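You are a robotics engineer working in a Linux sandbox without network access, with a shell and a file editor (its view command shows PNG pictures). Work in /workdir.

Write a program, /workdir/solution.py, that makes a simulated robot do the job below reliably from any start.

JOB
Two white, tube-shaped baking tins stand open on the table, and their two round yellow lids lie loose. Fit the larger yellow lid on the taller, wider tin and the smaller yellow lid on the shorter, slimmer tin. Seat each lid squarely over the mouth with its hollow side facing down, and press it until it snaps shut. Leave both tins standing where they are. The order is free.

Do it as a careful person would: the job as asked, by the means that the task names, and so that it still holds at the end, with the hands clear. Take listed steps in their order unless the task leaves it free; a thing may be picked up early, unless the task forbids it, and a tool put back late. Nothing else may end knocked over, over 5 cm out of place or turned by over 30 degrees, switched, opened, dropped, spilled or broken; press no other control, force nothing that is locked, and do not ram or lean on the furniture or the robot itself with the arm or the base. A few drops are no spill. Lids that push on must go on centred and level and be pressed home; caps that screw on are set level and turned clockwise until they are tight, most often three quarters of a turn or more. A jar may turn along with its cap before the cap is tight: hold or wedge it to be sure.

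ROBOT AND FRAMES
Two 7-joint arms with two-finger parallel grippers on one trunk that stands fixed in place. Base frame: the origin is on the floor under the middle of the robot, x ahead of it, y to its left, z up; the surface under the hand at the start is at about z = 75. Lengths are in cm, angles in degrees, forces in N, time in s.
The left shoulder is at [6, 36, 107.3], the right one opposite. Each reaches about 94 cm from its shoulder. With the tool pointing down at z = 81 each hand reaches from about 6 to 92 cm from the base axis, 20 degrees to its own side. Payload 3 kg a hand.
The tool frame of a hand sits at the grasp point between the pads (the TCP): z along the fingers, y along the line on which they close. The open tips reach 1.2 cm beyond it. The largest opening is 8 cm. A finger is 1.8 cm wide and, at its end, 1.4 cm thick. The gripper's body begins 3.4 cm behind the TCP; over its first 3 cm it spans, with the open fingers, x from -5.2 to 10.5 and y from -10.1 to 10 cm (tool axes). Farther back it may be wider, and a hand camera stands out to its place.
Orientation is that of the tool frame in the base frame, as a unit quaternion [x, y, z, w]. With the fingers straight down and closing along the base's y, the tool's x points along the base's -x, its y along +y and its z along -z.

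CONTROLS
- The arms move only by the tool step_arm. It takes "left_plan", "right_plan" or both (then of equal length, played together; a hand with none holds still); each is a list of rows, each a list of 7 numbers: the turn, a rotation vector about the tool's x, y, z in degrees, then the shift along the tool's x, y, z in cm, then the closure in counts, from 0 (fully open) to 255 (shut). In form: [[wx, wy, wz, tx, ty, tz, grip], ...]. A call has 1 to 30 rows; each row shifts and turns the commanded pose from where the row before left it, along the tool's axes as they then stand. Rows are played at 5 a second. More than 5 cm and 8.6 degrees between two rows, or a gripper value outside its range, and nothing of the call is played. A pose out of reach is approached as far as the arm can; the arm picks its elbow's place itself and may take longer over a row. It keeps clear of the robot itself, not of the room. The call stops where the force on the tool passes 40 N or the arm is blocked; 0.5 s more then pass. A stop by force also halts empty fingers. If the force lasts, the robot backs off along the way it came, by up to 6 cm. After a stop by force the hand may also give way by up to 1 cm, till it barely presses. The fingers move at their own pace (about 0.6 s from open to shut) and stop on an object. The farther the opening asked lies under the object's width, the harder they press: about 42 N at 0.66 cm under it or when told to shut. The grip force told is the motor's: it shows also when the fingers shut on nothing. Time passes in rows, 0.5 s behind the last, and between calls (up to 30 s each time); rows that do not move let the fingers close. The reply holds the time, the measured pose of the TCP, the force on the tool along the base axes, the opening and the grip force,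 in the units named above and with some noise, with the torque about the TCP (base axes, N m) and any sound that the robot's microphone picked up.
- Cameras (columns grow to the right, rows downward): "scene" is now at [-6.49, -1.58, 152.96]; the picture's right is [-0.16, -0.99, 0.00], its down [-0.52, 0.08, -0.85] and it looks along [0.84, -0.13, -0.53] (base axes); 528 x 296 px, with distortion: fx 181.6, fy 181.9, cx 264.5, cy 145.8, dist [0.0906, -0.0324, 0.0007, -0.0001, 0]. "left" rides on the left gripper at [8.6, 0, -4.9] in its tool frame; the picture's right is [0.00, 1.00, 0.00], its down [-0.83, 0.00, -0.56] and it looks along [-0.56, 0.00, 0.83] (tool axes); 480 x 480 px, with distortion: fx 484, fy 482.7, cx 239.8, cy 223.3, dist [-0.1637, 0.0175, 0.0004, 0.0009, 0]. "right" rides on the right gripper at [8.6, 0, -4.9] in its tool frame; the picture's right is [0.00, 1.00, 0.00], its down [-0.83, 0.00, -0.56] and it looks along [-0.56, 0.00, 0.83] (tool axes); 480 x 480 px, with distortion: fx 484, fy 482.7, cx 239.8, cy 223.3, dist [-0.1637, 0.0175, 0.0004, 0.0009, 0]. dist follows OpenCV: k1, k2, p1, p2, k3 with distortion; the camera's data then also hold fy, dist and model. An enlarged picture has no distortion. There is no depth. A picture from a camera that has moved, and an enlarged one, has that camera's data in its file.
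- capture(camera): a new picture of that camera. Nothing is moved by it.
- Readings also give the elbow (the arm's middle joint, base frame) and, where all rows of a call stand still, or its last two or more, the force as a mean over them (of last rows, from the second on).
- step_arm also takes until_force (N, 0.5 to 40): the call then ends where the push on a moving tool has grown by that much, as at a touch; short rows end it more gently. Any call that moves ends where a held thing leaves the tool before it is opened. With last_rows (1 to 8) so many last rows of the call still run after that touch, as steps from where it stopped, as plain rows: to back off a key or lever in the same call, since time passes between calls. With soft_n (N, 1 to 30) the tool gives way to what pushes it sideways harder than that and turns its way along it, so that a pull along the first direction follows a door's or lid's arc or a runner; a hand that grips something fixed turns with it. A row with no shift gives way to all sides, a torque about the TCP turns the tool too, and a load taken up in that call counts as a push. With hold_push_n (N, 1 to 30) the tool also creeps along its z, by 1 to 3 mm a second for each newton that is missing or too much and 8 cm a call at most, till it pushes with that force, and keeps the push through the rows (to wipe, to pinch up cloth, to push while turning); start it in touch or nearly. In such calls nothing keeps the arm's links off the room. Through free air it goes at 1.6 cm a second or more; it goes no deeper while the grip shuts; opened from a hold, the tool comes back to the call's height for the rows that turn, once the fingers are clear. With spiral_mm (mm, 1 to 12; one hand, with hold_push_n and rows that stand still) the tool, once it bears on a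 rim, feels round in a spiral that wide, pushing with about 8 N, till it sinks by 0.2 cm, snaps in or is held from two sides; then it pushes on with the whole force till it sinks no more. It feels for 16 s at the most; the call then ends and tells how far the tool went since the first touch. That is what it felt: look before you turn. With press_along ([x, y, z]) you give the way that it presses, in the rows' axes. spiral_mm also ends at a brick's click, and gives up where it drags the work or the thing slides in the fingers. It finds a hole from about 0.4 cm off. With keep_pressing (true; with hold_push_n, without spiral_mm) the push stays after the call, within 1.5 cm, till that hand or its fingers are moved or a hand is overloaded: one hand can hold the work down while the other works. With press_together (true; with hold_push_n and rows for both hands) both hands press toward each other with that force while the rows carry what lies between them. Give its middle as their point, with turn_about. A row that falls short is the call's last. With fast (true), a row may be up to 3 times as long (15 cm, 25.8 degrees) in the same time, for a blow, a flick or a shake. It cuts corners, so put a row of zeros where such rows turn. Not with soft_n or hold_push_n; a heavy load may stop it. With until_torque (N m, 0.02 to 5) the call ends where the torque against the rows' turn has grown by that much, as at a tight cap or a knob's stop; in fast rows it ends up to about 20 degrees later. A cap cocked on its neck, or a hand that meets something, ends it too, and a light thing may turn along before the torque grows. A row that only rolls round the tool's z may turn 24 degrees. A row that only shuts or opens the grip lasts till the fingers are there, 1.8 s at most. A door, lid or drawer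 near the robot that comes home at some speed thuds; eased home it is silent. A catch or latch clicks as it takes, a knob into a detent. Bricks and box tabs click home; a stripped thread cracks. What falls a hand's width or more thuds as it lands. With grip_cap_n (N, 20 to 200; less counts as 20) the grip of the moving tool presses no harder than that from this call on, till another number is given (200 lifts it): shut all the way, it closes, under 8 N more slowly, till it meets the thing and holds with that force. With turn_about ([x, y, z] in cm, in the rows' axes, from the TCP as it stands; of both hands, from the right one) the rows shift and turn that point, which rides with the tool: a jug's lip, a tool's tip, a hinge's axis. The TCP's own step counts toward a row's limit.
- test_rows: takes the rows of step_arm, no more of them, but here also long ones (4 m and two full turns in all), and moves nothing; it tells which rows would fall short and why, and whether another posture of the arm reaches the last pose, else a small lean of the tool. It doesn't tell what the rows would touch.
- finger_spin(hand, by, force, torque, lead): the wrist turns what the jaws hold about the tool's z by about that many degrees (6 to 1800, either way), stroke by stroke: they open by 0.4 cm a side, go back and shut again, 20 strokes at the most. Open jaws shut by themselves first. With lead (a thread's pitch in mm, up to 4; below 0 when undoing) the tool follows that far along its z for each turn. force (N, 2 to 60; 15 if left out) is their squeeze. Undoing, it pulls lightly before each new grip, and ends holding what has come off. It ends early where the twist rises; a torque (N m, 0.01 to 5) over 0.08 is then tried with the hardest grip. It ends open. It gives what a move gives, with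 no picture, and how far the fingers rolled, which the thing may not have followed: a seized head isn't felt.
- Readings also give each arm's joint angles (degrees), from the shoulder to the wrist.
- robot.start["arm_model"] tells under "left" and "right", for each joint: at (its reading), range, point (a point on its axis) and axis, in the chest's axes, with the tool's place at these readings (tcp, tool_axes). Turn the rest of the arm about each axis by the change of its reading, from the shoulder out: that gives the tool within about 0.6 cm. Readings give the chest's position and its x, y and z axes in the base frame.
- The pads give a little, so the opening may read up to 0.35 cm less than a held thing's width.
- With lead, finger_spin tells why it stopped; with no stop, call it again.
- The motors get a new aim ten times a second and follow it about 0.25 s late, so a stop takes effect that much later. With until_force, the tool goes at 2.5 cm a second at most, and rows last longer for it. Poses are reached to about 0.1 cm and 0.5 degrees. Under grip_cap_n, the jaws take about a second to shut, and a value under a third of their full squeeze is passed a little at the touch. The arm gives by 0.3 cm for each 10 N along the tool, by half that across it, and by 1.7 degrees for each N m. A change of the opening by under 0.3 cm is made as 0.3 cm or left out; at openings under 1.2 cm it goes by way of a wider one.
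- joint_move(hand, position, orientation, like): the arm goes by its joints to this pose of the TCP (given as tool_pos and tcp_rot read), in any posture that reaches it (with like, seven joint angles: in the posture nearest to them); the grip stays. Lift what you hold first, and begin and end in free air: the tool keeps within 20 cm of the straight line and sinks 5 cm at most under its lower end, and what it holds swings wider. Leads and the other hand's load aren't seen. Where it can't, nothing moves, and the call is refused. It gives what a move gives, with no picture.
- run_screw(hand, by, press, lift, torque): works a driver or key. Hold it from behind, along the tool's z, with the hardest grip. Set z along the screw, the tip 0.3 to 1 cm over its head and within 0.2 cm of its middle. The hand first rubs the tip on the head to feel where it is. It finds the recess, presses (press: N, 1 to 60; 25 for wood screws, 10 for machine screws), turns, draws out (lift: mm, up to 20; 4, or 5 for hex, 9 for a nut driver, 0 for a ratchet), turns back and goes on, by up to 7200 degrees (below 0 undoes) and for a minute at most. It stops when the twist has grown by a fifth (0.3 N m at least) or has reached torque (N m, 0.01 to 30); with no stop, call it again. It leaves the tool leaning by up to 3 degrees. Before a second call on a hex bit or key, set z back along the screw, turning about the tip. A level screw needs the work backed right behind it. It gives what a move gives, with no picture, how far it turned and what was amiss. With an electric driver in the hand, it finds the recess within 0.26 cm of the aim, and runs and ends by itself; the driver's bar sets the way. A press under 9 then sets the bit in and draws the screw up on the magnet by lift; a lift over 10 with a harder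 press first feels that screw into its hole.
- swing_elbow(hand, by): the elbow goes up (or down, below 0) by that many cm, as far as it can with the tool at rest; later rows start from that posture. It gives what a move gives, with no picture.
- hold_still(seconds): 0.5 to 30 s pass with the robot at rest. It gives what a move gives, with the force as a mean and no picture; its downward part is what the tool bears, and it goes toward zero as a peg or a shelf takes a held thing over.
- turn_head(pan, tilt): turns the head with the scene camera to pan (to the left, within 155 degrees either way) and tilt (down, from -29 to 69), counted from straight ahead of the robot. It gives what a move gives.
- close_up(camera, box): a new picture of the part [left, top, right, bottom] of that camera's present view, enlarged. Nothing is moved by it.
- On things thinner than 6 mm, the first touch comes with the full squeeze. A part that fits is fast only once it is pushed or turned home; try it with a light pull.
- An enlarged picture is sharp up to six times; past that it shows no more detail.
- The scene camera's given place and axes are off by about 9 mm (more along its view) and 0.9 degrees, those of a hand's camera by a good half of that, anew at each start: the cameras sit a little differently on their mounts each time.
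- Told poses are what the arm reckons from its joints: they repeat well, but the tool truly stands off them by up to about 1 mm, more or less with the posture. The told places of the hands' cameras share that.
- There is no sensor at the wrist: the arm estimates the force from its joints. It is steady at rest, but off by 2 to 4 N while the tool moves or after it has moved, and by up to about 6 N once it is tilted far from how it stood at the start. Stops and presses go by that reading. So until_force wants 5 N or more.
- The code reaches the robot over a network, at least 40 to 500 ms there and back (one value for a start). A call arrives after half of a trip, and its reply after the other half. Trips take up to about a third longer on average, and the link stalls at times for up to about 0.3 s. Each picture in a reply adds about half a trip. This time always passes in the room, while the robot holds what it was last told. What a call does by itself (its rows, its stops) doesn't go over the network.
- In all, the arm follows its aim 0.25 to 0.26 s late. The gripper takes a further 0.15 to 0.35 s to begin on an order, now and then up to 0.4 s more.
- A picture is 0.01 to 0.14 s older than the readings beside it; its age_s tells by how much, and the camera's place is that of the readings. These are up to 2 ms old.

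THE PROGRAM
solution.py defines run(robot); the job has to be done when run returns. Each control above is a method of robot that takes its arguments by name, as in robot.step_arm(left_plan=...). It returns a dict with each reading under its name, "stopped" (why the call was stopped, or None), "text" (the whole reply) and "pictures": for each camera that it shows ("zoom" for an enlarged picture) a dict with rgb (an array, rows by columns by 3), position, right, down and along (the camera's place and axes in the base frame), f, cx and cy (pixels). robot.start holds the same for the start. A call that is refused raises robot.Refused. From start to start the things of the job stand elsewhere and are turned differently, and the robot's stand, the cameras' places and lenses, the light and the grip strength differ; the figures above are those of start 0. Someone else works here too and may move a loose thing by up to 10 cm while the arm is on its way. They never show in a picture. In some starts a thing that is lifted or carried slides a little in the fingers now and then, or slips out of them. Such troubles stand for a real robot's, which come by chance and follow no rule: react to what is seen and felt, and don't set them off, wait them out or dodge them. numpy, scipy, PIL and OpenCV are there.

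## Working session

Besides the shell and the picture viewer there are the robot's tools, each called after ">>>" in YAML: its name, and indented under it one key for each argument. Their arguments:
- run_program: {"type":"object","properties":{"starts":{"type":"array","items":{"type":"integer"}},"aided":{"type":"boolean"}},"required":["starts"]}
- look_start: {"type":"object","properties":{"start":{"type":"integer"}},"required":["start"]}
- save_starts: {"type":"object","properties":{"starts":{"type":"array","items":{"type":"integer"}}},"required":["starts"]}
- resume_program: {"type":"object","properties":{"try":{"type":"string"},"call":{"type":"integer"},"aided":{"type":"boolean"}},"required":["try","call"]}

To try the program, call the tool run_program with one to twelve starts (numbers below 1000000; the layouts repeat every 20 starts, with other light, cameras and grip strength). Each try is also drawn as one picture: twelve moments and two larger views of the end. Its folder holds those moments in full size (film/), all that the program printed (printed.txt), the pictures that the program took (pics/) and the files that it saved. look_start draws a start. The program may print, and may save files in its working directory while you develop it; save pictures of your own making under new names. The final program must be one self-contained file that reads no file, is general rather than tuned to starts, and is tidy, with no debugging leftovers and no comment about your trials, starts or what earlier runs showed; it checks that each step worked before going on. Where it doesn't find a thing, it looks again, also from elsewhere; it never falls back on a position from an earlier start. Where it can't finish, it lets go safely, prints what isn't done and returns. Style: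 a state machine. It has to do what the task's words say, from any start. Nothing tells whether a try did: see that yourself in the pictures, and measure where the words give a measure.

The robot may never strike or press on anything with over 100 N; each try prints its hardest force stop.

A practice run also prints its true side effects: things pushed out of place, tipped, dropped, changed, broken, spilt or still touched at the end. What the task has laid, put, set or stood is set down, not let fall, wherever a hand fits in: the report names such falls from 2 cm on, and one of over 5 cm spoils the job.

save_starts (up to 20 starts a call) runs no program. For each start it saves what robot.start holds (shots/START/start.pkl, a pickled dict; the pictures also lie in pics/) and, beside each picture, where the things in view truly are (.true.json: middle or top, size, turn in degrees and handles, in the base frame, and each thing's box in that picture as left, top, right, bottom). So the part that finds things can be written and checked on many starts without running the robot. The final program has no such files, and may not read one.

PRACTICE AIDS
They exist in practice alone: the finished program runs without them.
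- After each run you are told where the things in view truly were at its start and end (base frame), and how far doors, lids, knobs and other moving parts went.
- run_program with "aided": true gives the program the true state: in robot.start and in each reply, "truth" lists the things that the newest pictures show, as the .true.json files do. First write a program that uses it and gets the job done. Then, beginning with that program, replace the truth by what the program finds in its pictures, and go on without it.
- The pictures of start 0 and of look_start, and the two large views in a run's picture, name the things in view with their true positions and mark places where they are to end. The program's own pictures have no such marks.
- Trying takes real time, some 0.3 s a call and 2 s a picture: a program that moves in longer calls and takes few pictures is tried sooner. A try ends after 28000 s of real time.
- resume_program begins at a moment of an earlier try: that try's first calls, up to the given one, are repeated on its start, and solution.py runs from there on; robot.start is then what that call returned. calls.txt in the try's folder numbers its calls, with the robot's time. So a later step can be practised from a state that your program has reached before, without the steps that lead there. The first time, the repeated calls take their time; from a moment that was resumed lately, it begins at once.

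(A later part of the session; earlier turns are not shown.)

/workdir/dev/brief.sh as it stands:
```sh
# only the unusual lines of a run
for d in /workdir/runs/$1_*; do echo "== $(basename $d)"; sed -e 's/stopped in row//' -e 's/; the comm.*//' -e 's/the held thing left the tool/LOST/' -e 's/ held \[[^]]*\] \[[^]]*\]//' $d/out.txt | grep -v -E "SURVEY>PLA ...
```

>>> run_program:
  starts: [226,300,301,302,303,304,305,307,308,309,446,466]

```text
start 226: the program ran to its end; ended at 202 s after 143 calls; force stops 0; side effects: none; picture: runs/068_start226/film.png
truly, at the start (base frame, cm): cocoa tin middle [86.7, 5.7, 81.3], turned 149.0 degrees; empty baking powder tin middle [66.6, -21.2, 80.0], turned 109.0 degrees; lid middle [65.0, 21.0, 75.9], turned -90.0 degrees; lid middle [63.0, -7.0, 75.9], turned -90.0 degrees; lid middle [87.0, 32.0, 85.3], turned -80.0 degrees; choc spread jar middle [87.0, 32.0, 80.5], turned -80.0 degrees; teaspoon middle [85.0, 20.0, 75.7], turned -15.0 degrees
truly, at the end (base frame, cm): cocoa tin middle [87.0, 5.5, 81.3], turned 149.0 degrees; empty baking powder tin middle [66.6, -21.2, 80.0], turned 109.0 degrees; lid middle [66.6, -21.2, 84.5], turned -103.0 degrees
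truly, parts that move: kitchen scale tare button slides from 0 (shut) to 2 (open) mm: -0 at the start, -0 to -0 on the way, -0 at the end

start 300: the program ran to its end; ended at 214 s after 136 calls; force stops 0; side effects: none; picture: runs/068_start300/film.png
truly, at the start (base frame, cm): cocoa tin middle [78.7, -5.6, 81.3], turned 48.0 degrees; empty baking powder tin middle [68.4, -22.2, 80.0], turned -119.0 degrees; lid middle [65.0, 16.0, 75.9], turned -90.0 degrees; lid middle [87.0, 27.0, 85.3], turned -80.0 degrees; choc spread jar middle [87.0, 27.0, 80.5], turned -80.0 degrees; teaspoon middle [85.0, 15.0, 75.7], turned -15.0 degrees; lid middle [63.0, -12.0, 75.9], turned -90.0 degrees; kitchen scale tare button middle [90.8, 39.9, 76.9], slid to -0.0 (shut 0.0, open 0.2)
truly, at the end (base frame, cm): cocoa tin middle [78.8, -5.7, 81.3], turned 48.0 degrees; empty baking powder tin middle [68.4, -22.2, 80.0], turned -119.0 degrees; lid middle [68.4, -22.2, 84.5], turned -61.0 degrees
truly, parts that move: kitchen scale tare button slides from 0 (shut) to 2 (open) mm: -0 at the start, -0 to -0 on the way, -0 at the end

start 301: the program ran to its end; ended at 363 s after 257 calls; force stops 1, the hardest at 40 N; side effects: none; picture: runs/068_start301/film.png
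truly, at the start (base frame, cm): cocoa tin middle [57.8, 6.9, 81.3], turned 173.0 degrees; empty baking powder tin middle [54.6, -26.5, 80.0], turned 155.0 degrees; lid middle [60.0, 21.0, 75.9], turned -90.0 degrees; lid middle [58.0, -7.0, 75.9], turned -90.0 degrees; lid middle [82.0, 32.0, 85.3], turned -80.0 degrees; checked tea towel middle [92.9, -25.7, 75.2], its own corners [[87.0, -44.5, 75.1], [86.9, -44.4, 75.3], [112.4, -28.5, 75.3], [112.5, -28.6, 75.1]], 51% lying open; choc spread jar middle [82.0, 32.0, 80.5], turned -80.0 degrees; teaspoon middle [80.0, 20.0, 75.7], turned -15.0 degrees
truly, at the end (base frame, cm): cocoa tin middle [57.8, 6.8, 81.3], turned 174.0 degrees; empty baking powder tin middle [54.6, -26.5, 80.0], turned 155.0 degrees; lid middle [54.6, -26.5, 84.5], turned -123.0 degrees
truly, parts that move: kitchen scale tare button slides from 0 (shut) to 2 (open) mm: -0 at the start, -0 to -0 on the way, -0 at the end

start 302: the program ran to its end; ended at 183 s after 136 calls; force stops 0; side effects: none; picture: runs/068_start302/film.png
truly, at the start (base frame, cm): cocoa tin middle [64.1, 14.0, 81.3], turned 89.0 degrees; empty baking powder tin middle [64.3, -24.7, 80.0], turned 15.0 degrees; lid middle [70.0, 26.0, 75.9], turned -90.0 degrees; lid middle [68.0, -2.0, 75.9], turned -90.0 degrees; lid middle [92.0, 37.0, 85.3], turned -80.0 degrees
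truly, at the end (base frame, cm): cocoa tin middle [64.1, 14.0, 81.3], turned 89.0 degrees; empty baking powder tin middle [64.3, -24.7, 80.0], turned 14.0 degrees; lid middle [64.3, -24.7, 84.5], turned -107.0 degrees
truly, parts that move: kitchen scale tare button slides from 0 (shut) to 2 (open) mm: -0 at the start, -0 to -0 on the way, -0 at the end

start 303: the program ran to its end; ended at 271 s after 154 calls; force stops 0; side effects: none; picture: runs/068_start303/film.png
truly, at the start (base frame, cm): cocoa tin middle [80.3, -5.7, 81.3], turned -34.0 degrees; empty baking powder tin middle [72.9, -43.1, 80.0], turned 49.0 degrees; lid middle [65.0, 16.0, 75.9], turned -90.0 degrees; lid middle [63.0, -12.0, 75.9], turned -90.0 degrees
truly, at the end (base frame, cm): cocoa tin middle [80.4, -5.7, 81.3], turned -34.0 degrees; empty baking powder tin middle [73.0, -43.1, 80.0], turned 48.0 degrees; lid middle [73.0, -43.1, 84.5], turned -125.0 degrees
truly, parts that move: kitchen scale tare button slides from 0 (shut) to 2 (open) mm: -0 at the start, -0 to -0 on the way, -0 at the end; dial turns from 0 (shut) to 355 (open) degrees: 0 at the start, 0 to 0 on the way, 0 at the end

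start 304: the program ran to its end; ended at 171 s after 104 calls; force stops 0; side effects: none; picture: runs/068_start304/film.png
truly, at the start (base frame, cm): cocoa tin middle [66.8, 7.4, 81.3], turned 175.0 degrees; empty baking powder tin middle [48.5, -32.8, 80.0], turned -32.0 degrees; lid middle [67.0, 42.0, 85.3], turned -80.0 degrees; teaspoon middle [65.0, 30.0, 75.7], turned -15.0 degrees; choc spread jar middle [67.0, 42.0, 80.5], turned -80.0 degrees; lid middle [45.0, 31.0, 75.9], turned -90.0 degrees; salt drum lid middle [91.4, 30.5, 92.8], turned -65.0 degrees; mug middle [83.9, 16.3, 79.8], turned -20.0 degrees; lid middle [43.0, 3.0, 75.9], turned -90.0 degrees; checked tea towel middle [77.9, -15.7, 75.2], its own corners [[72.0, -34.5, 75.1], [71.9, -34.4, 75.3], [97.4, -18.5, 75.3], [97.5, -18.6, 75.1]], 51% lying open; salt drum middle [91.4, 30.5, 84.0], turned -65.0 degrees; wooden spoon middle [78.0, -42.5, 75.8], turned 2.0 degrees; steel mixing bowl middle [87.6, -8.5, 80.2], turned -90.0 degrees
truly, at the end (base frame, cm): cocoa tin middle [66.8, 7.3, 81.3], turned 176.0 degrees; empty baking powder tin middle [48.6, -32.8, 80.0], turned -31.0 degrees; lid middle [48.6, -32.8, 84.5], turned -132.0 degrees; lid middle [67.0, 42.0, 85.3], turned -80.0 degrees; choc spread jar middle [67.0, 42.0, 80.5], turned -80.0 degrees; dial middle [65.0, 79.5, 79.8], turned to 0.0 degrees (shut 0.0, open 355.0)
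truly, parts that move: dial turns from 0 (shut) to 355 (open) degrees: 0 at the start, 0 to 0 on the way, 0 at the end; kitchen scale tare button slides from 0 (shut) to 2 (open) mm: -0 at the start, -0 to -0 on the way, -0 at the end

start 305: the program ran to its end; ended at 187 s after 128 calls; force stops 0; side effects: none; picture: runs/068_start305/film.png
truly, at the start (base frame, cm): cocoa tin middle [88.0, 11.2, 81.3], turned -149.0 degrees; empty baking powder tin middle [63.4, -22.9, 80.0], turned 39.0 degrees; lid middle [65.0, 26.0, 75.9], turned -90.0 degrees; lid middle [63.0, -2.0, 75.9], turned -90.0 degrees; lid middle [87.0, 37.0, 85.3], turned -80.0 degrees; choc spread jar middle [87.0, 37.0, 80.5], turned -80.0 degrees; teaspoon middle [85.0, 25.0, 75.7], turned -15.0 degrees
truly, at the end (base frame, cm): cocoa tin middle [88.1, 11.2, 81.3], turned -149.0 degrees; empty baking powder tin middle [63.4, -22.7, 80.0], turned 44.0 degrees; lid middle [63.4, -22.7, 84.5], turned -101.0 degrees

start 307: the program ran to its end; ended at 168 s after 106 calls; force stops 0; side effects: none; picture: runs/068_start307/film.png
truly, at the start (base frame, cm): cocoa tin middle [66.5, -0.5, 81.3], turned 99.0 degrees; empty baking powder tin middle [65.1, -35.7, 80.0], turned 103.0 degrees; lid middle [63.0, -12.0, 75.9], turned -90.0 degrees; lid middle [65.0, 16.0, 75.9], turned -90.0 degrees
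truly, at the end (base frame, cm): cocoa tin middle [66.6, -0.7, 81.3], turned 101.0 degrees; empty baking powder tin middle [65.1, -35.7, 80.0], turned 103.0 degrees; lid middle [65.1, -35.7, 84.5], turned -132.0 degrees

start 308: the program ran to its end; ended at 169 s after 106 calls; force stops 0; side effects: none; picture: runs/068_start308/film.png
truly, at the start (base frame, cm): cocoa tin middle [63.9, -2.2, 81.3], turned 164.0 degrees; empty baking powder tin middle [61.9, -28.3, 80.0], turned -59.0 degrees; lid middle [65.0, 16.0, 75.9], turned -90.0 degrees; lid middle [63.0, -12.0, 75.9], turned -90.0 degrees; lid middle [87.0, 27.0, 85.3], turned -80.0 degrees; choc spread jar middle [87.0, 27.0, 80.5], turned -80.0 degrees
truly, at the end (base frame, cm): cocoa tin middle [63.9, -2.3, 81.3], turned 164.0 degrees; empty baking powder tin middle [61.9, -28.3, 80.0], turned -59.0 degrees; lid middle [61.9, -28.3, 84.5], turned -155.0 degrees

start 309: the program ran to its end; ended at 141 s after 106 calls; force stops 0; side effects: none; picture: runs/068_start309/film.png
truly, at the start (base frame, cm): cocoa tin middle [82.9, 1.6, 81.3], turned -25.0 degrees; empty baking powder tin middle [56.5, -30.5, 80.0], turned -104.0 degrees; lid middle [65.0, 21.0, 75.9], turned -90.0 degrees; lid middle [63.0, -7.0, 75.9], turned -90.0 degrees
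truly, at the end (base frame, cm): cocoa tin middle [82.9, 1.6, 81.3], turned -25.0 degrees; empty baking powder tin middle [56.5, -30.5, 80.0], turned -104.0 degrees; lid middle [56.5, -30.5, 84.5], turned -111.0 degrees

start 446: the program ran to its end; ended at 210 s after 122 calls; force stops 0; side effects: none; picture: runs/068_start446/film.png
truly, at the start (base frame, cm): cocoa tin middle [86.7, 5.7, 81.3], turned 149.0 degrees; empty baking powder tin middle [66.6, -21.2, 80.0], turned 109.0 degrees; lid middle [65.0, 21.0, 75.9], turned -90.0 degrees; lid middle [63.0, -7.0, 75.9], turned -90.0 degrees; lid middle [87.0, 32.0, 85.3], turned -80.0 degrees
truly, at the end (base frame, cm): cocoa tin middle [87.4, 5.4, 81.3], turned 153.0 degrees; empty baking powder tin middle [66.6, -21.2, 80.0], turned 109.0 degrees; lid middle [66.6, -21.2, 84.5], turned -103.0 degrees

start 466: the program ran to its end; ended at 207 s after 130 calls; force stops 0; side effects: none; picture: runs/068_start466/film.png
truly, at the start (base frame, cm): cocoa tin middle [86.7, 5.7, 81.3], turned 149.0 degrees; empty baking powder tin middle [66.6, -21.2, 80.0], turned 109.0 degrees; lid middle [65.0, 21.0, 75.9], turned -90.0 degrees; lid middle [87.0, 32.0, 85.3], turned -80.0 degrees; lid middle [63.0, -7.0, 75.9], turned -90.0 degrees; teaspoon middle [85.0, 20.0, 75.7], turned -15.0 degrees; choc spread jar middle [87.0, 32.0, 80.5], turned -80.0 degrees
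truly, at the end (base frame, cm): cocoa tin middle [87.1, 5.4, 81.3], turned 149.0 degrees; empty baking powder tin middle [66.6, -21.2, 80.0], turned 108.0 degrees; lid middle [66.6, -21.2, 84.5], turned -103.0 degrees
```

```bash
cd /workdir && bash dev/brief.sh 068 120 "MEASURE_LID>GRASP|^time|INSPECT>PRESS lid \[.*8[47]\.[1256][0-9 ]\] 0" | cut -c1-125; for d in runs/068_*; do echo -n "$(grep -c 'is pressed home' $d/out.txt) "; done
```

```text
== 068_start226
18/15 Tl GRASP>None lid [66.64 20.37 75.93] 0 touch (left hand): LOST
GRASP:  2 (left hand): LOST
74/27 Tl INSPECT>NUDGE lid [85.73  5.99 88.1 ] 19
== 068_start300
46/23 Tl INSPECT>NUDGE lid [78.54 -5.42 88.16] 11
60/25 Tl INSPECT>NUDGE lid [78.66 -5.65 88.05] 8
68/27 Tl INSPECT>PRESS lid [78.94 -5.69 87.7 ] 1
71/27 Tl PRESS>INSPECT touch
76/29 Tl INSPECT>PRESS lid [78.89 -5.69 87.59] 1
== 068_start301
CARRY:  8 (left hand): LOST
46/21 Tl GRASP>None lid [60.56 19.77 75.93] 0 touch (left hand): the force on the tool passed its limit a
GRASP:  2 (left hand): the force on the tool passed its limit at 40 N (the readings are from after the stop)
139/47 tr CARRY>PUT_DOWN tin [ 54.64 -26.51] w6.72 g33.8 y11 t7
142/47 tr PUT_DOWN>RELEASE
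145/48 tr RELEASE>SURVEY
177/60 tr CARRY>PUT_DOWN tin [ 54.61 -26.52] w6.65 g30.0 y11 t7
180/60 tr PUT_DOWN>RELEASE
183/61 tr RELEASE>SURVEY
CARRY:  4 (right hand): LOST
== 068_start302
CARRY:  6 (left hand): LOST
== 068_start303
18/15 Tr GRASP>RECOVER lid [65.73 16.76 75.98] 0 w7.46 g0.4 y34 t0 touch
47/18 Tr GRASP>DRAG lid [66.15 16.96 76.14] 0
47/18 Tl DRAG>SURVEY from [66.15 16.96] to [65.4  15.66] y-18 t0
54/20 Tr SURVEY>SEARCH tin [80.26 -5.68]
58/23 Tl SEARCH>PLAN tin [80.26 -5.68] lid [64.36  9.49 75.31] 0
== 068_start304
== 068_start305
92/35 tr INSPECT>NUDGE lid [ 63.27 -23.08  85.48] 13
100/37 tr INSPECT>NUDGE lid [ 63.91 -22.9   85.38] 8
108/39 tr INSPECT>FLATTEN lid [ 63.35 -22.78  85.36] 9
111/39 tr FLATTEN>INSPECT
== 068_start307
== 068_start308
== 068_start309
== 068_start446
46/19 Tl INSPECT>NUDGE lid [86.48  5.71 87.96] 16
54/21 Tl INSPECT>NUDGE lid [86.86  5.43 87.86] 12
== 068_start466
46/19 Tl INSPECT>NUDGE lid [86.35  5.64 87.93] 17
54/21 Tl INSPECT>PRESS lid [87.04  5.43 87.92] 5
57/21 Tl PRESS>INSPECT touch
62/23 Tl INSPECT>PRESS lid [87.06  5.4  87.81] 4
65/23 Tl PRESS>INSPECT touch
70/25 Tl INSPECT>PRESS lid [87.18  5.33 87.36] 1
2 2 2 2 2 2 2 2 2 2 2 2 
```

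```bash
cd /workdir && ls && wc -l src/*.py && ls runs | tail -5 && ls runs/068*301* 2>/dev/null | head -50
```

```text
__pycache__
dev
final.py
pics
runs
shots
solution.py
src
src_v1
start0
   98 src/a_base.py
  311 src/b_vision.py
  214 src/c_arm.py
  729 src/d_job.py
 1352 total
068_start307
068_start308
068_start309
068_start446
068_start466
00SURVEY.png
01SURVEY.png
02MEASURE_TIN.png
03MEASURE_TIN.png
04MEASURE_TIN.png
05MEASURE_TIN.png
06MEASURE_TIN.png
07MEASURE_TIN.png
08MEASURE_TIN.png
09MEASURE_LID.png
10GRASP.png
11GRASP.png
12GRASP.png
13GRASP.png
14SURVEY.png
15SURVEY.png
16MEASURE_LID.png
17GRASP.png
18GRASP.png
19GRASP.png
20GRASP.png
21SURVEY.png
22SURVEY.png
23MEASURE_LID.png
24GRASP.png
25GRASP.png
26GRASP.png
27GRASP.png
28GRASP.png
29CARRY.png
30RELEASE.png
31INSPECT.png
32INSPECT.png
33INSPECT.png
34INSPECT.png
35SURVEY.png
36SURVEY.png
37MEASURE_TIN.png
38MEASURE_TIN.png
39MEASURE_TIN.png
40MEASURE_TIN.png
41MEASURE_TIN.png
42MEASURE_TIN.png
43MEASURE_TIN.png
44MEASURE_LID.png
45GRASP.png
46CARRY.png
47RELEASE.png
48SURVEY.png
49SURVEY.png
```

```bash
cd /workdir && cat src/a_base.py src/b_vision.py
```

```text
"""Fit the two yellow lids on their tins and press them home.

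The job is a state machine (class Job). Lengths are in cm, angles in degrees, places in the base frame.
A lid's pose is [x, y, z, lean about x, lean about y] of its middle.
"""
from collections import Counter, namedtuple
from dataclasses import dataclass
from enum import Enum, auto
from functools import partial
from itertools import islice, product

import cv2
import numpy as np
from scipy.ndimage import gaussian_filter1d
from scipy.spatial.transform import Rotation

UP = np.array([0.0, 0.0, 1.0])
TABLE = 75.0
LID_HEIGHT = 1.8


@dataclass(frozen=True)
class Kind:
    """The measures of one tin and its lid."""
    name: str
    height: float       # of the tin
    radius: float       # of the tin's neck, outside
    mouth: float        # of the tin's neck, inside
    skirt: float        # radius of the lid as a camera sees it
    lid: float          # radius of the lid as a finger meets it

    @property
    def rim(self):
        return TABLE + self.height


LARGE = Kind("large", 12.6, 3.9, 3.763, 4.01, 4.3)
SMALL = Kind("small", 10.0, 3.0, 2.911, 3.157, 3.4)


# ---------------------------------------------------------------- geometry

def heading(yaw):
    return np.array([np.cos(np.radians(yaw)), np.sin(np.radians(yaw)), 0.0])


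def yaw_of(vector):
    return np.degrees(np.arctan2(vector[1], vector[0]))


def at_height(point, z):
    return np.array([point[0], point[1], z])


def apart(a, b):
    """The distance between two places, seen from above."""
    return np.hypot(a[0] - b[0], a[1] - b[1])


def circle(centre, radius, count):
    angles = np.arange(count) * 2 * np.pi / count
    return centre + radius * np.column_stack([np.cos(angles), np.sin(angles), np.zeros(count)])


def posed(points, pose):
    return Rotation.from_rotvec([pose[3], pose[4], 0], degrees=True).apply(points) + pose[:3]


def axis_of(pose):
    return posed(UP, pose) - pose[:3]


def lean_of(pose):
    return np.hypot(pose[3], pose[4])


def pose_from(centre, axis):
    hinge = np.cross(UP, axis)
    sine = np.linalg.norm(hinge)
    return np.r_[centre, hinge[:2] / max(sine, 1e-9) * np.degrees(np.arctan2(sine, axis[2]))]


def solve(residual, prior, spread, tolerance, start=None):
    """Least squares about a prior guess; residuals far beyond the tolerance count for little."""
    prior, spread = np.asarray(prior, float), np.asarray(spread, float)
    unit = np.eye(len(prior))
    u = np.zeros(len(prior)) if start is None else (start - prior) / spread
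    for _ in range(12):
        r = residual(prior + u * spread)
        slope = np.column_stack([(residual(prior + (u + 1e-3 * e) * spread) - r) / 1e-3 for e in unit])
        weighted = slope.T / (1 + (r / tolerance) ** 2) / (2 * tolerance) ** 2
        step = np.linalg.solve(weighted @ slope + unit, weighted @ r + u)
        u -= step
        if np.abs(step * spread).max() < 2e-3:
            break
    return prior + u * spread, residual(prior + u * spread)


# ---------------------------------------------------------------- seeing

class View:
    """A picture with its camera. The mount is the camera's shift and turn off its told place."""

    def __init__(self, picture, mount=(0.0,) * 6):
        self.rgb = picture["rgb"].astype(np.float32)
        self.told = np.array(picture["position"]), np.array([picture[k] for k in ("right", "down", "along")])
        self.lens = np.array([[picture["f"], 0, picture["cx"]],
                              [0, picture.get("fy", picture["f"]), picture["cy"]], [0, 0, 1.0]])
        self.distortion = np.array(picture.get("dist", np.zeros(5)), float)
        self.position, self.axes = self.placed(np.array(mount))

    def placed(self, mount):
        position, axes = self.told
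        return position + mount[:3] @ axes, Rotation.from_rotvec(mount[3:6], degrees=True).as_matrix().T @ axes

    def ideal(self, points):
        """Places in the picture of a lens of unit length without distortion."""
        local = (points - self.position) @ self.axes.T
        return local[..., :2] / np.maximum(local[..., 2:], 1e-3)

    def project(self, points):
        x, y = np.moveaxis(self.ideal(points), -1, 0)
        k1, k2, p1, p2, k3 = self.distortion
        r2 = np.minimum(x * x + y * y, 2.0)
        gain = 1 + r2 * (k1 + r2 * (k2 + r2 * k3))
        bent = np.stack([x * gain + 2 * p1 * x * y + p2 * (r2 + 2 * x * x),
                         y * gain + p1 * (r2 + 2 * y * y) + 2 * p2 * x * y], -1)
        return bent * np.diag(self.lens)[:2] + self.lens[:2, 2]

    def rays(self, pixels):
        """The lines of sight through pixels, in the camera's axes."""
        ideal = cv2.undistortPointsIter(np.array(pixels, float).reshape(-1, 1, 2), self.lens, self.distortion,
                                        None, None, (cv2.TERM_CRITERIA_COUNT, 20, 0))[:, 0]
        return np.column_stack([ideal, np.ones(len(ideal))])

    def shows(self, pixels, margin=3):
        size = np.array(self.rgb.shape[1::-1])
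        return ((pixels >= margin) & (pixels <= size - 1 - margin)).all(-1)

    def depth(self, point):
        return max((point - self.position) @ self.axes[2], 1.0)

    def scale(self, point):
        """Pixels per cm at a point."""
        return self.lens[0, 0] / self.depth(point)

    def yellowness(self):
        """From 0 for all that is no more yellow than the table's wood to 1 for a lid."""
        red, green, blue = np.moveaxis(cv2.GaussianBlur(self.rgb, (0, 0), 0.7), -1, 0)
        chroma = (green - blue) / (green + blue + 30)
        wood = chroma[(red > green) & (green > blue) & (chroma < 0.36)]
        return np.clip((chroma - np.float32(np.median(wood) if wood.size else 0.2) - 0.02) / 0.2, 0, 1)


def on_plane(position, axes, rays, z):
    directions = rays @ axes
    return position + directions * ((z - position[2]) / np.minimum(directions[:, 2], -1e-3))[:, None]


def sample(channel, pixels):
    grid = pixels.reshape(len(pixels), -1, 2).astype(np.float32)
    values = cv2.remap(channel, grid, None, cv2.INTER_LINEAR, borderMode=cv2.BORDER_REPLICATE)
    return values.reshape(pixels.shape[:-1] + channel.shape[2:])


def trace_edges(channel, contour, reach, outermost=False):
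    """Where a channel falls most steeply, going outward across a closed contour of pixels.

    Gives the pixels of those edges, the contour's normals and the steepness.
    """
    tangents = np.roll(contour, -1, 0) - np.roll(contour, 1, 0)
    tangents /= np.linalg.norm(tangents, axis=1)[:, None] + 1e-9
    normals = tangents[:, ::-1] * [1, -1]
    normals *= np.sign(((contour - contour.mean(0)) * normals).sum())
    reach = max(reach, 2.5)
    steps = np.arange(-np.ceil(reach) - 2, np.ceil(reach) + 2.1, 0.5)
    lines = contour[:, None] + steps[:, None] * normals[:, None]
    profiles = np.mean([sample(channel, lines + k * tangents[:, None]) for k in range(-2, 3)], axis=0)
    if outermost:
        profiles = np.maximum.accumulate(profiles[:, ::-1], axis=1)[:, ::-1]
    fall = -gaussian_filter1d(profiles, 1.7, order=1, axis=1)
    best = (fall * np.exp(-0.2 * (steps / reach) ** 2) * (np.abs(steps) <= reach)).argmax(1).clip(1, len(steps) - 2)
    before, peak, after = (fall[np.arange(len(best)), best + k] for k in (-1, 0, 1))
    offset = steps[best] + 0.5 * np.clip(0.5 * (before - after) / np.minimum(before - 2 * peak + after, -1e-9), -1, 1)
    return contour + offset[:, None] * normals, normals, peak


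def mouth_scores(view, centre, radius, span, step, clear=None):
    """For level places about a centre: how much a dark disc of this radius stands out there (1 at best)."""
    border = int((radius + 1) / step)
    xs, ys = (np.arange(-int(s / step) - border, int(s / step) + border + 1) * step for s in span)
    places = centre + np.stack(np.broadcast_arrays(xs[:, None], ys[None, :], 0.0), -1)
    pixels = view.project(places)
    light = cv2.GaussianBlur(sample(np.log(view.rgb.mean(2) + 15), pixels), (0, 0), 0.8)
    seen = view.shows(pixels) if clear is None else view.shows(pixels) & (sample(clear, pixels) > 0.5)

    def shifted(image, offset):
        i, j = border + np.rint(offset[:2] / step).astype(int)
        return image[i:i + len(xs) - 2 * border, j:j + len(ys) - 2 * border]

    total, count = 0.0, 0
    for direction in circle(0, 1, 32):
        outer, inner = direction * (radius + 0.1 + step), direction * (radius - 0.15 - 2 * step)
        both = shifted(seen, outer) & shifted(seen, inner)
        total = total + both * np.clip(2 * (shifted(light, outer) - shifted(light, inner)), -1, 1)
        count = count + both
    return shifted(places, np.zeros(2)), total / np.maximum(count, 32 if clear is None else 12)


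def label_score(view, kind, centre, contrast=1.8):
    """How much a tin standing here would have a white side under a mouth that is darker by a contrast (1 at best)."""
    facing = yaw_of(view.position - centre)
    side = np.array([[at_height(centre + kind.radius * heading(facing + turn), z)
                      for z in np.linspace(TABLE + 1.5, kind.rim - 3, 8)] for turn in range(-45, 46, 9)])
    pixels = view.project(side)
    colours = sample(view.rgb, pixels)[view.shows(pixels)]
    if len(colours) < 10:
        return 0.0
    inside = sample(view.rgb, view.project(circle(centre, 0.6 * kind.mouth, 16))[None])[0]
    bright = colours.mean(1) > contrast * np.median(inside.mean(1))
    return np.mean(bright & (np.ptp(colours, axis=1) < 0.3 * colours.max(1)))


def find_tins(view, kind, centre, span):
    """The places of open tins of a kind within a span (x, y) about a centre, each with a score."""
    places, scores = mouth_scores(view, at_height(centre, kind.rim), kind.mouth, span, 0.25)
    scores = cv2.GaussianBlur(scores, (0, 0), 1.0)
    peaks = (scores == cv2.dilate(scores, np.ones((17, 17)))) & (scores > 0.45)
    return [(score * min(1.0, 0.3 + label_score(view, kind, place)), place)
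            for score, place in zip(scores[peaks], places[peaks])]


Mouth = namedtuple("Mouth", "centre view rays")


def fit_mouth(view, kind, guess, span, scales=(1.0,), clear=None):
    """The inner edge of a tin's rim near a guess, or None. Only pixels that are marked clear are used."""
    trials = [(mouth_scores(view, guess, kind.mouth * s, (span, span), 0.1, clear), s) for s in scales]
    (places, scores), scale = max(trials, key=lambda trial: trial[0][1].max())
    if scores.max() < 0.45:
        return None
    shape = np.r_[places.reshape(-1, 3)[scores.argmax(), :2], kind.mouth * scale]
    darkness = -np.log(view.rgb[:, :, 2] + 15)
    for reach in (0.3, 0.15, 0.1):
        centre = at_height(shape, guess[2])
        contour = view.project(circle(centre, shape[2], 90))
        edges, _, steepness = trace_edges(darkness, contour, reach * view.scale(centre))
        seen = view.shows(contour)
        if clear is not None:
            seen &= sample(clear, contour[None])[0] > 0.5
        if seen.sum() < 20:
            return None
        rays = view.rays(edges[seen & (steepness >= 0.3 * np.median(steepness[seen]))])
        points = on_plane(view.position, view.axes, rays, guess[2])[:, :2]
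        shape, errors = solve(lambda s: np.linalg.norm(points - s[:2], axis=1) - s[2],
                              np.r_[shape[:2], kind.mouth * scale], [1, 1, 0.1 if len(scales) > 1 else 0.02], reach / 4)
    good = np.abs(errors) < 0.07
    return Mouth(at_height(shape, guess[2]), view, rays[good]) if good.sum() > 0.6 * seen.sum() else None


def calibrate(mouths, kind):
    """A hand camera's mount and a tin's place from several views of its mouth, with the worst view's misfit."""
    def errors(x):
        return [np.linalg.norm(on_plane(*m.view.placed(x[:6]), m.rays, x[8])[:, :2] - x[6:8], axis=1) - kind.mouth
                for m in mouths]

    x = prior = np.r_[np.zeros(6), mouths[0].centre[:2], kind.rim]
    for tolerance in (0.3, 0.025):
        x, _ = solve(lambda x: np.concatenate(errors(x)), prior, [0.3, 0.3, 0.55, 0.33, 0.33, 0.33, 5, 5, 0.04],
                     tolerance, x)
    return x[:6], at_height(x[6:8], kind.rim), max(np.median(np.abs(e)) for e in errors(x))


def lid_points(kind):
    """Points on a lid's bead and rounded shoulder, about its middle."""
    shoulder = [(kind.skirt - 0.2 + 0.2 * np.cos(a), LID_HEIGHT - 0.2 + 0.2 * np.sin(a)) for a in (0, 0.5, 1.0, 1.5)]
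    return np.vstack([circle((z - LID_HEIGHT / 2) * UP, r, 96) for r, z in [(kind.skirt + 0.075, 0.07)] + shoulder])


def outline(view, points, pose, count=90):
    """Evenly spaced points of a lid that form its outline in a view, in the lid's own frame."""
    ideal = view.ideal(posed(points, pose))
    hull = cv2.convexHull(ideal.astype(np.float32), returnPoints=False)[:, 0]
    hull = np.r_[hull, hull[0]]
    way = np.r_[0, np.cumsum(np.linalg.norm(np.diff(ideal[hull], axis=0), axis=1))]
    marks = np.linspace(0, way[-1], count, endpoint=False)
    return np.column_stack([np.interp(marks, way, coordinate) for coordinate in points[hull].T])


Lid = namedtuple("Lid", "kind pose support")


def fit_lid(view, yellow, kind, prior, spread, start=None, reaches=(0.4, 0.2, 0.1)):
    """A lid's pose from the edges of its outline; the support is the share of the outline that they bear out."""
    points = lid_points(kind)
    pose = prior if start is None else start
    for reach in reaches:
        model = outline(view, points, pose)
        contour, scale = view.project(posed(model, pose)), view.scale(pose[:3])
        edges, normals, steepness = trace_edges(yellow, contour, reach * scale, outermost=True)
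        seen = view.shows(contour)
        use = seen & (steepness > 0.03)
        if use.sum() < 12:
            return Lid(kind, pose, 0.0)
        model, edges, normals = model[use], edges[use], normals[use]
        pose, errors = solve(lambda p: ((view.project(posed(model, p)) - edges) * normals).sum(1) / scale,
                             prior, spread, max(reach / 3, 0.4 / scale), pose)
    return Lid(kind, pose, (np.abs(errors) < max(0.07, 1.0 / scale)).sum() / max(seen.sum(), 30))


def yellow_patches(view, yellow):
    """The border pixels of each patch that is as yellow as a lid, the largest first."""
    mask = cv2.morphologyEx((yellow > 0.55).astype(np.uint8), cv2.MORPH_CLOSE, np.ones((3, 3)))
    borders = [c[:, 0] for c in cv2.findContours(mask, cv2.RETR_EXTERNAL, cv2.CHAIN_APPROX_NONE)[0]]
    borders.sort(key=lambda border: -cv2.contourArea(cv2.convexHull(border)))
    return [border for border in borders[:6] if cv2.contourArea(cv2.convexHull(border)) > 80]


def fit_patch(view, yellow, kind, border, prior, spread):
    """A lid's pose from how far a yellow patch extends each way, refined on the edges."""
    ways = circle(0, 1, 24)[:, :2]
    extents = view.rays(border)[:, :2] @ ways.T
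    whole = view.shows(border[extents.argmax(0)], 2)
    points, depth, pose = lid_points(kind), view.depth(prior[:3]), prior
    for tolerance in (0.4, 0.12):
        pose, _ = solve(lambda p: ((view.ideal(posed(points, p)) @ ways.T).max(0) - extents.max(0))[whole] * depth,
                        prior, spread, tolerance, pose)
    return fit_lid(view, yellow, kind, prior, spread, pose)


def resting_poses(view, pixel, kind, tins):
    """How a lid at a pixel may rest: on the table or on a tin that it covers, level or leaning, or on its edge.

    Each pose comes with the spread of its lean and with how much it is doubted.
    """
    def seen_at(z):
        return on_plane(view.position, view.axes, view.rays([pixel]), z)[0]

    lying = np.r_[seen_at(TABLE + LID_HEIGHT / 2), 0, 0]
    poses = [(lying, 0.5, 0.0), (lying, 12.0, 0.12)]
    for other, tin in tins.items():
        covering = np.r_[seen_at(other.rim), 0, 0]
        if other.radius <= kind.radius and apart(covering, tin) < 13:
            doubt = 0.02 * max(apart(covering, tin) - 3, 0)
            poses += [(covering, 0.5, doubt), (covering, 12.0, doubt + 0.06)]
    return poses + [(np.r_[seen_at(TABLE + kind.lid), 90 * heading(yaw)[:2]], 12.0, 0.2) for yaw in range(0, 180, 45)]


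def halves(border):
    """The two parts of a patch that has a waist, as where two lids touch; else the whole patch."""
    steps = np.abs(np.subtract.outer(np.arange(len(border)), np.arange(len(border))))
    way_round = np.minimum(steps, len(border) - steps)
    waist = (np.linalg.norm(border[:, None] - border, axis=2) + 3) / (way_round + 1)
    first, last = sorted(np.unravel_index(waist.argmin(), waist.shape))
    return [border[first:last], np.vstack([border[last:], border[:first]])] if waist.min() < 0.45 else [border]


def find_lids(view, tins, slack):
    """The lids in a view, the surest first. The slack is how far off their height may seem."""
    def best_lid(border):
        middle, half_width = cv2.minEnclosingCircle(border.astype(np.float32))
        guesses = [(kind, *guess) for kind in (LARGE, SMALL) for guess in resting_poses(view, middle, kind, tins)]
        best = Lid(None, None, 0.3)
        for kind, prior, lean, doubt in sorted(guesses, key=lambda guess: guess[-1]):
            if 0.6 < half_width / view.scale(prior[:3]) / kind.skirt < 1.5 and best.support < 1 - doubt:
                lid = fit_patch(view, yellow, kind, border, prior, [3, 3, slack / 3, lean, lean])
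                plausible = abs(lid.pose[2] - prior[2]) < slack and view.shows(view.project(lid.pose[:3]))
                if plausible and lid.support - doubt > best.support:
                    best = lid._replace(support=lid.support - doubt)
        return best

    yellow, found = view.yellowness(), []
    for patch in yellow_patches(view, yellow):
        whole, parts = best_lid(patch), halves(patch)
        lids = [best_lid(part) for part in parts] if whole.support < 0.8 and len(parts) > 1 else [whole]
        found += lids if max(lid.support for lid in lids) > whole.support else [whole]
    return sorted((lid for lid in found if lid.kind is not None), key=lambda lid: -lid.support)


class Ground:
    """Where a view shows the table bare, in cells of 1 cm. What some known posts hide counts as bare."""
    FIRST, COUNT = np.array([20, -80]), np.array([91, 161])

    def __init__(self, view, posts):
        hidden = np.zeros(view.rgb.shape[:2], np.float32)
        for post in posts:
            rings = np.vstack([circle(at_height(post.centre, z), post.radius + 1, 16) for z in (TABLE, post.top)])
            cv2.fillConvexPoly(hidden, cv2.convexHull(view.project(rings).astype(np.int32)), 1)
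        pixels = view.project(np.dstack([*(np.indices(self.COUNT).T + self.FIRST).T, np.full(self.COUNT, TABLE)]))
        red, green, blue = np.moveaxis(sample(cv2.GaussianBlur(view.rgb, (0, 0), 1), pixels), -1, 0)
        warm = (red > green - 5) & (red - blue > 0.08 * red)
        wood = (warm | (red > 250)) & (red > 0.6 * np.median(red[warm] if warm.any() else red))
        bare = (wood | (sample(hidden, pixels) > 0.5)) & view.shows(pixels)
        bare = cv2.morphologyEx(bare.astype(np.uint8), cv2.MORPH_CLOSE, np.ones((3, 3)))
        self.distances = cv2.distanceTransform(bare, cv2.DIST_L2, 5)
        self.things = (bare == 0) & np.logical_or.accumulate(self.distances > 2, axis=0)

    def cells(self, points):
        return tuple(np.clip(np.rint(points[..., :2] - self.FIRST).astype(int), 0, self.COUNT - 1).T)

    def room(self, place):
        """The distance to the nearest thing or edge of the table."""
        return self.distances[self.cells(place)]

    def clutter(self, points):
        """The share of points that are low over some thing."""
        return np.mean(self.things[self.cells(points)] & (points[:, 2] < TABLE + 12))
```

```bash
cd /workdir && cat src/c_arm.py
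```

```text
# ---------------------------------------------------------------- moving

OPEN, AJAR, SHUT = 0, 185, 255
CAMERA = np.array([8.6, 0.0, -4.9])     # in the tool frame
TIP = 1.2                               # how far the fingers reach beyond the TCP
WRIST = 20.7                            # how far the wrist lies behind it
TRAVEL = 96.0                           # a height of the TCP that passes over all on the table


class Interrupted(Exception):
    """A move ended for another reason than a touch that was asked for."""


class Pose(namedtuple("Pose", "place yaw tilt")):
    """The fingers point down, raised toward the yaw by the tilt; the camera rides behind them and looks that way."""

    @property
    def rotation(self):
        ahead, tilt = heading(self.yaw), np.radians(self.tilt)
        z = np.sin(tilt) * ahead - np.cos(tilt) * UP
        x = -np.cos(tilt) * ahead - np.sin(tilt) * UP
        return np.column_stack([x, np.cross(z, x), z])

    def shifted(self, by):
        return self._replace(place=self.place + by)

    def at(self, z):
        return self._replace(place=at_height(self.place, z))


def bringing(tool_point, target, yaw, tilt):
    """The pose that brings a point that rides with the tool to a target."""
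    pose = Pose(np.asarray(target, float), yaw, tilt)
    return pose.shifted(-pose.rotation @ tool_point)


def lowest_tip(tilt):
    """The point of the fingertips, in the tool frame, that comes down first."""
    return np.array([0.85 * np.sign(tilt), 0, TIP])


def viewing(target, yaw, tilt, distance, angle=31.0):
    """The pose from which the hand's camera sees a target at an angle off the fingers' direction."""
    sight = np.array([-np.sin(np.radians(angle)), 0, np.cos(np.radians(angle))])
    return bringing(CAMERA + distance * sight, target, yaw, tilt)


def shell(*spans):
    """Points on the faces of a box."""
    grid = np.stack(np.meshgrid(*[np.linspace(a, b, int((b - a) / 1.2) + 2) for a, b in spans], indexing="ij"), -1)
    outer = np.ones(grid.shape[:3], bool)
    outer[1:-1, 1:-1, 1:-1] = False
    return grid[outer]


BODY = np.vstack([shell((-3.2, 3.2), (-10.2, 10.2), (-10, -3.4)), shell((-5.3, 5), (-5.5, 5.5), (-16, -5.5)),
                  shell((3, 10.6), (-3, 3), (-12, -3.4)), shell((-5, 5), (-5, 5), (-27, -16))])
FINGER = shell((-1.1, 1.1), (0, 2.6), (-3.4, TIP))
FOREARM = np.array([[back, aside, 0.3 * back - 6] for back in range(-4, 21, 2) for aside in range(-8, 9, 2)])
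Post = namedtuple("Post", "centre radius top")


def clearance(points, posts):
    """The least room between some points and some upright round things."""
    return min((np.maximum(np.linalg.norm(points[:, :2] - post.centre[:2], axis=1) - post.radius,
                           points[:, 2] - post.top).min() for post in posts), default=np.inf)


class Arm:
    def __init__(self, robot, side):
        self.robot, self.side = robot, side
        self.sign = 1 if side == "left" else -1
        self.shoulder = np.array(robot.start["chest position"]) + [6, 36 * self.sign, 0]
        self.mount = np.zeros(6)
        self.closure = OPEN
        self.snapped = False
        self.bumps = []
        self.reply = robot.start
        self.aim = Pose(self.place, 0.0, 0.0)
        self.aim_here()

    @property
    def place(self):
        return np.array(self.reply[self.side + "_tool_pos"])

    @property
    def rotation(self):
        return Rotation.from_quat(self.reply[self.side + "_tcp_rot"]).as_matrix()

    @property
    def width(self):
        return self.reply[self.side + "_width"]

    @property
    def squeeze(self):
        return self.reply[self.side + "_grip_force"]

    @property
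    def error(self):
        """How far the hand stands off its aim."""
        return self.place - self.aim.place

    def bearing(self, point):
        return yaw_of(point[:2] - self.shoulder[:2])

    def reaches(self, pose):
        """Whether the wrist is within the length of upper arm and forearm, with a little to spare."""
        z = pose.rotation[:, 2]
        wrist = pose.place - WRIST * z - self.shoulder
        return np.hypot(wrist @ z, np.linalg.norm(wrist - (wrist @ z) * z) - 8.8) < 70.9

    def can_follow(self, poses):
        """Whether the joints allow these poses, one after the other."""
        reply = self.robot.test_rows(**{self.side + "_plan": self.rows(poses, 50.0, 25.0)})
        return "every row is in reach" in reply["text"]

    def turns(self, step):
        """How far the wrist lets the hand turn away from its bearing."""
        return [self.sign * turn for turn in range(-200, 111, step)]

    def hull(self, poses, opening):
        """Points on the hand and on the underside of the forearm in some poses."""
        finger, points = FINGER + [0, opening / 2, 0], []
        for pose in poses:
            wrist = pose.place - WRIST * pose.rotation[:, 2]
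            back = -heading(self.bearing(wrist))
            points += [np.vstack([BODY, finger, finger * [1, -1, 1]]) @ pose.rotation.T + pose.place,
                       FOREARM @ [back, np.cross(UP, back), UP] + wrist]
        return np.vstack(points)

    def aim_here(self):
        """Take the measured pose as the commanded one, as the robot does after a stop."""
        self.aim_rotation = rotation = self.rotation
        yaw = self.aim.yaw + (yaw_of(rotation[:, 1]) - 90 - self.aim.yaw + 180) % 360 - 180
        tilt = np.degrees(np.arctan2(rotation[:, 2] @ heading(yaw), -rotation[2, 2]))
        self.aim = Pose(self.place, yaw, tilt)

    def play(self, rows, **options):
        """Play rows; tell whether they ended at the touch that was asked for."""
        for first in range(0, len(rows), 30):
            self.reply = self.robot.step_arm(**{self.side + "_plan": rows[first:first + 30]}, **options)
            self.snapped |= any(line.startswith("heard") and "snap" in line for line in self.reply["text"].split("\n"))
            if self.reply["stopped"]:
                self.aim_here()
                if "as was asked" in self.reply["stopped"]:
                    return True
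                raise Interrupted(self.reply["stopped"])
        return False

    def rows(self, poses, step, turn):
        """The rows that lead from the aim through some poses in straight lines."""
        rows, place, rotation = [], self.aim.place, self.aim_rotation
        for start, goal in zip([self.aim, *poses], poses):
            angle = np.hypot(goal.yaw - start.yaw, goal.tilt - start.tilt)
            count = int(max(np.linalg.norm(goal.place - start.place) / step, angle / turn)) + 1
            for share in np.arange(1, count + 1) / count:
                pose = Pose(*(a + (b - a) * share for a, b in zip(start, goal)))
                twist = Rotation.from_matrix(rotation.T @ pose.rotation).as_rotvec(degrees=True)
                rows.append([*twist.tolist(), *(rotation.T @ (pose.place - place)).tolist(), self.closure])
                place, rotation = pose.place, pose.rotation
        return rows

    def move(self, *poses, step=4.0, turn=7.5, **options):
        """Go through poses; tell whether a touch ended the move."""
        rows = self.rows(poses, step, turn)
        self.aim, self.aim_rotation = poses[-1], poses[-1].rotation
        touched = self.play(rows, **options)
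        if not touched and np.linalg.norm(self.error) > 2.0:
            self.aim_here()
            raise Interrupted("the hand fell short of its aim")
        return touched

    def descend(self, pose, step=1.0):
        """Go down to a pose that should be free, feeling for anything in the way."""
        if self.move(pose, step=step, until_force=8):
            self.bumps.append(pose)
            raise Interrupted("the hand met something on its way down")

    def has_bumped(self, pose):
        """Whether the hand has met something on its way down to a pose like this one."""
        return any(apart(pose.place, bump.place) < 5 and heading(pose.yaw) @ heading(bump.yaw) > 0.5
                   for bump in self.bumps)

    def travel(self, pose):
        """Go up, across and down to a pose that lies above the tins."""
        level = max(TRAVEL, min(pose.place[2], self.aim.place[2]))
        stops = [self.aim.at(level)] if self.aim.place[2] < level - 0.1 else []
        if pose.place[2] < level:
            stops.append(pose.at(level))
        self.move(*stops, pose)

    def grip(self, closure):
        self.closure = closure
        self.play([[0, 0, 0, 0, 0, 0, closure]] * 2)

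    def park(self):
        """Stand aside, out of the head's view of the table."""
        pose = Pose(np.array([48, 52 * self.sign, 110.0]), 0.0, 0.0)
        if np.linalg.norm(pose.place - self.aim.place) > 1:
            self.travel(pose)

    def look(self):
        return View(self.robot.capture(camera=self.side)["pictures"][self.side], self.mount)

    def look_closely(self, target, radius):
        """An enlarged picture of what lies within a radius of a target."""
        view = self.look()
        size = np.array(view.rgb.shape[1::-1]) - 1.0
        half = min(radius * view.scale(target), size.min() / 2)
        middle = np.clip(view.project(target), half, size - half)
        box = np.r_[middle - half, middle + half].tolist()
        return View(self.robot.close_up(camera=self.side, box=box)["pictures"]["zoom"], self.mount)
```

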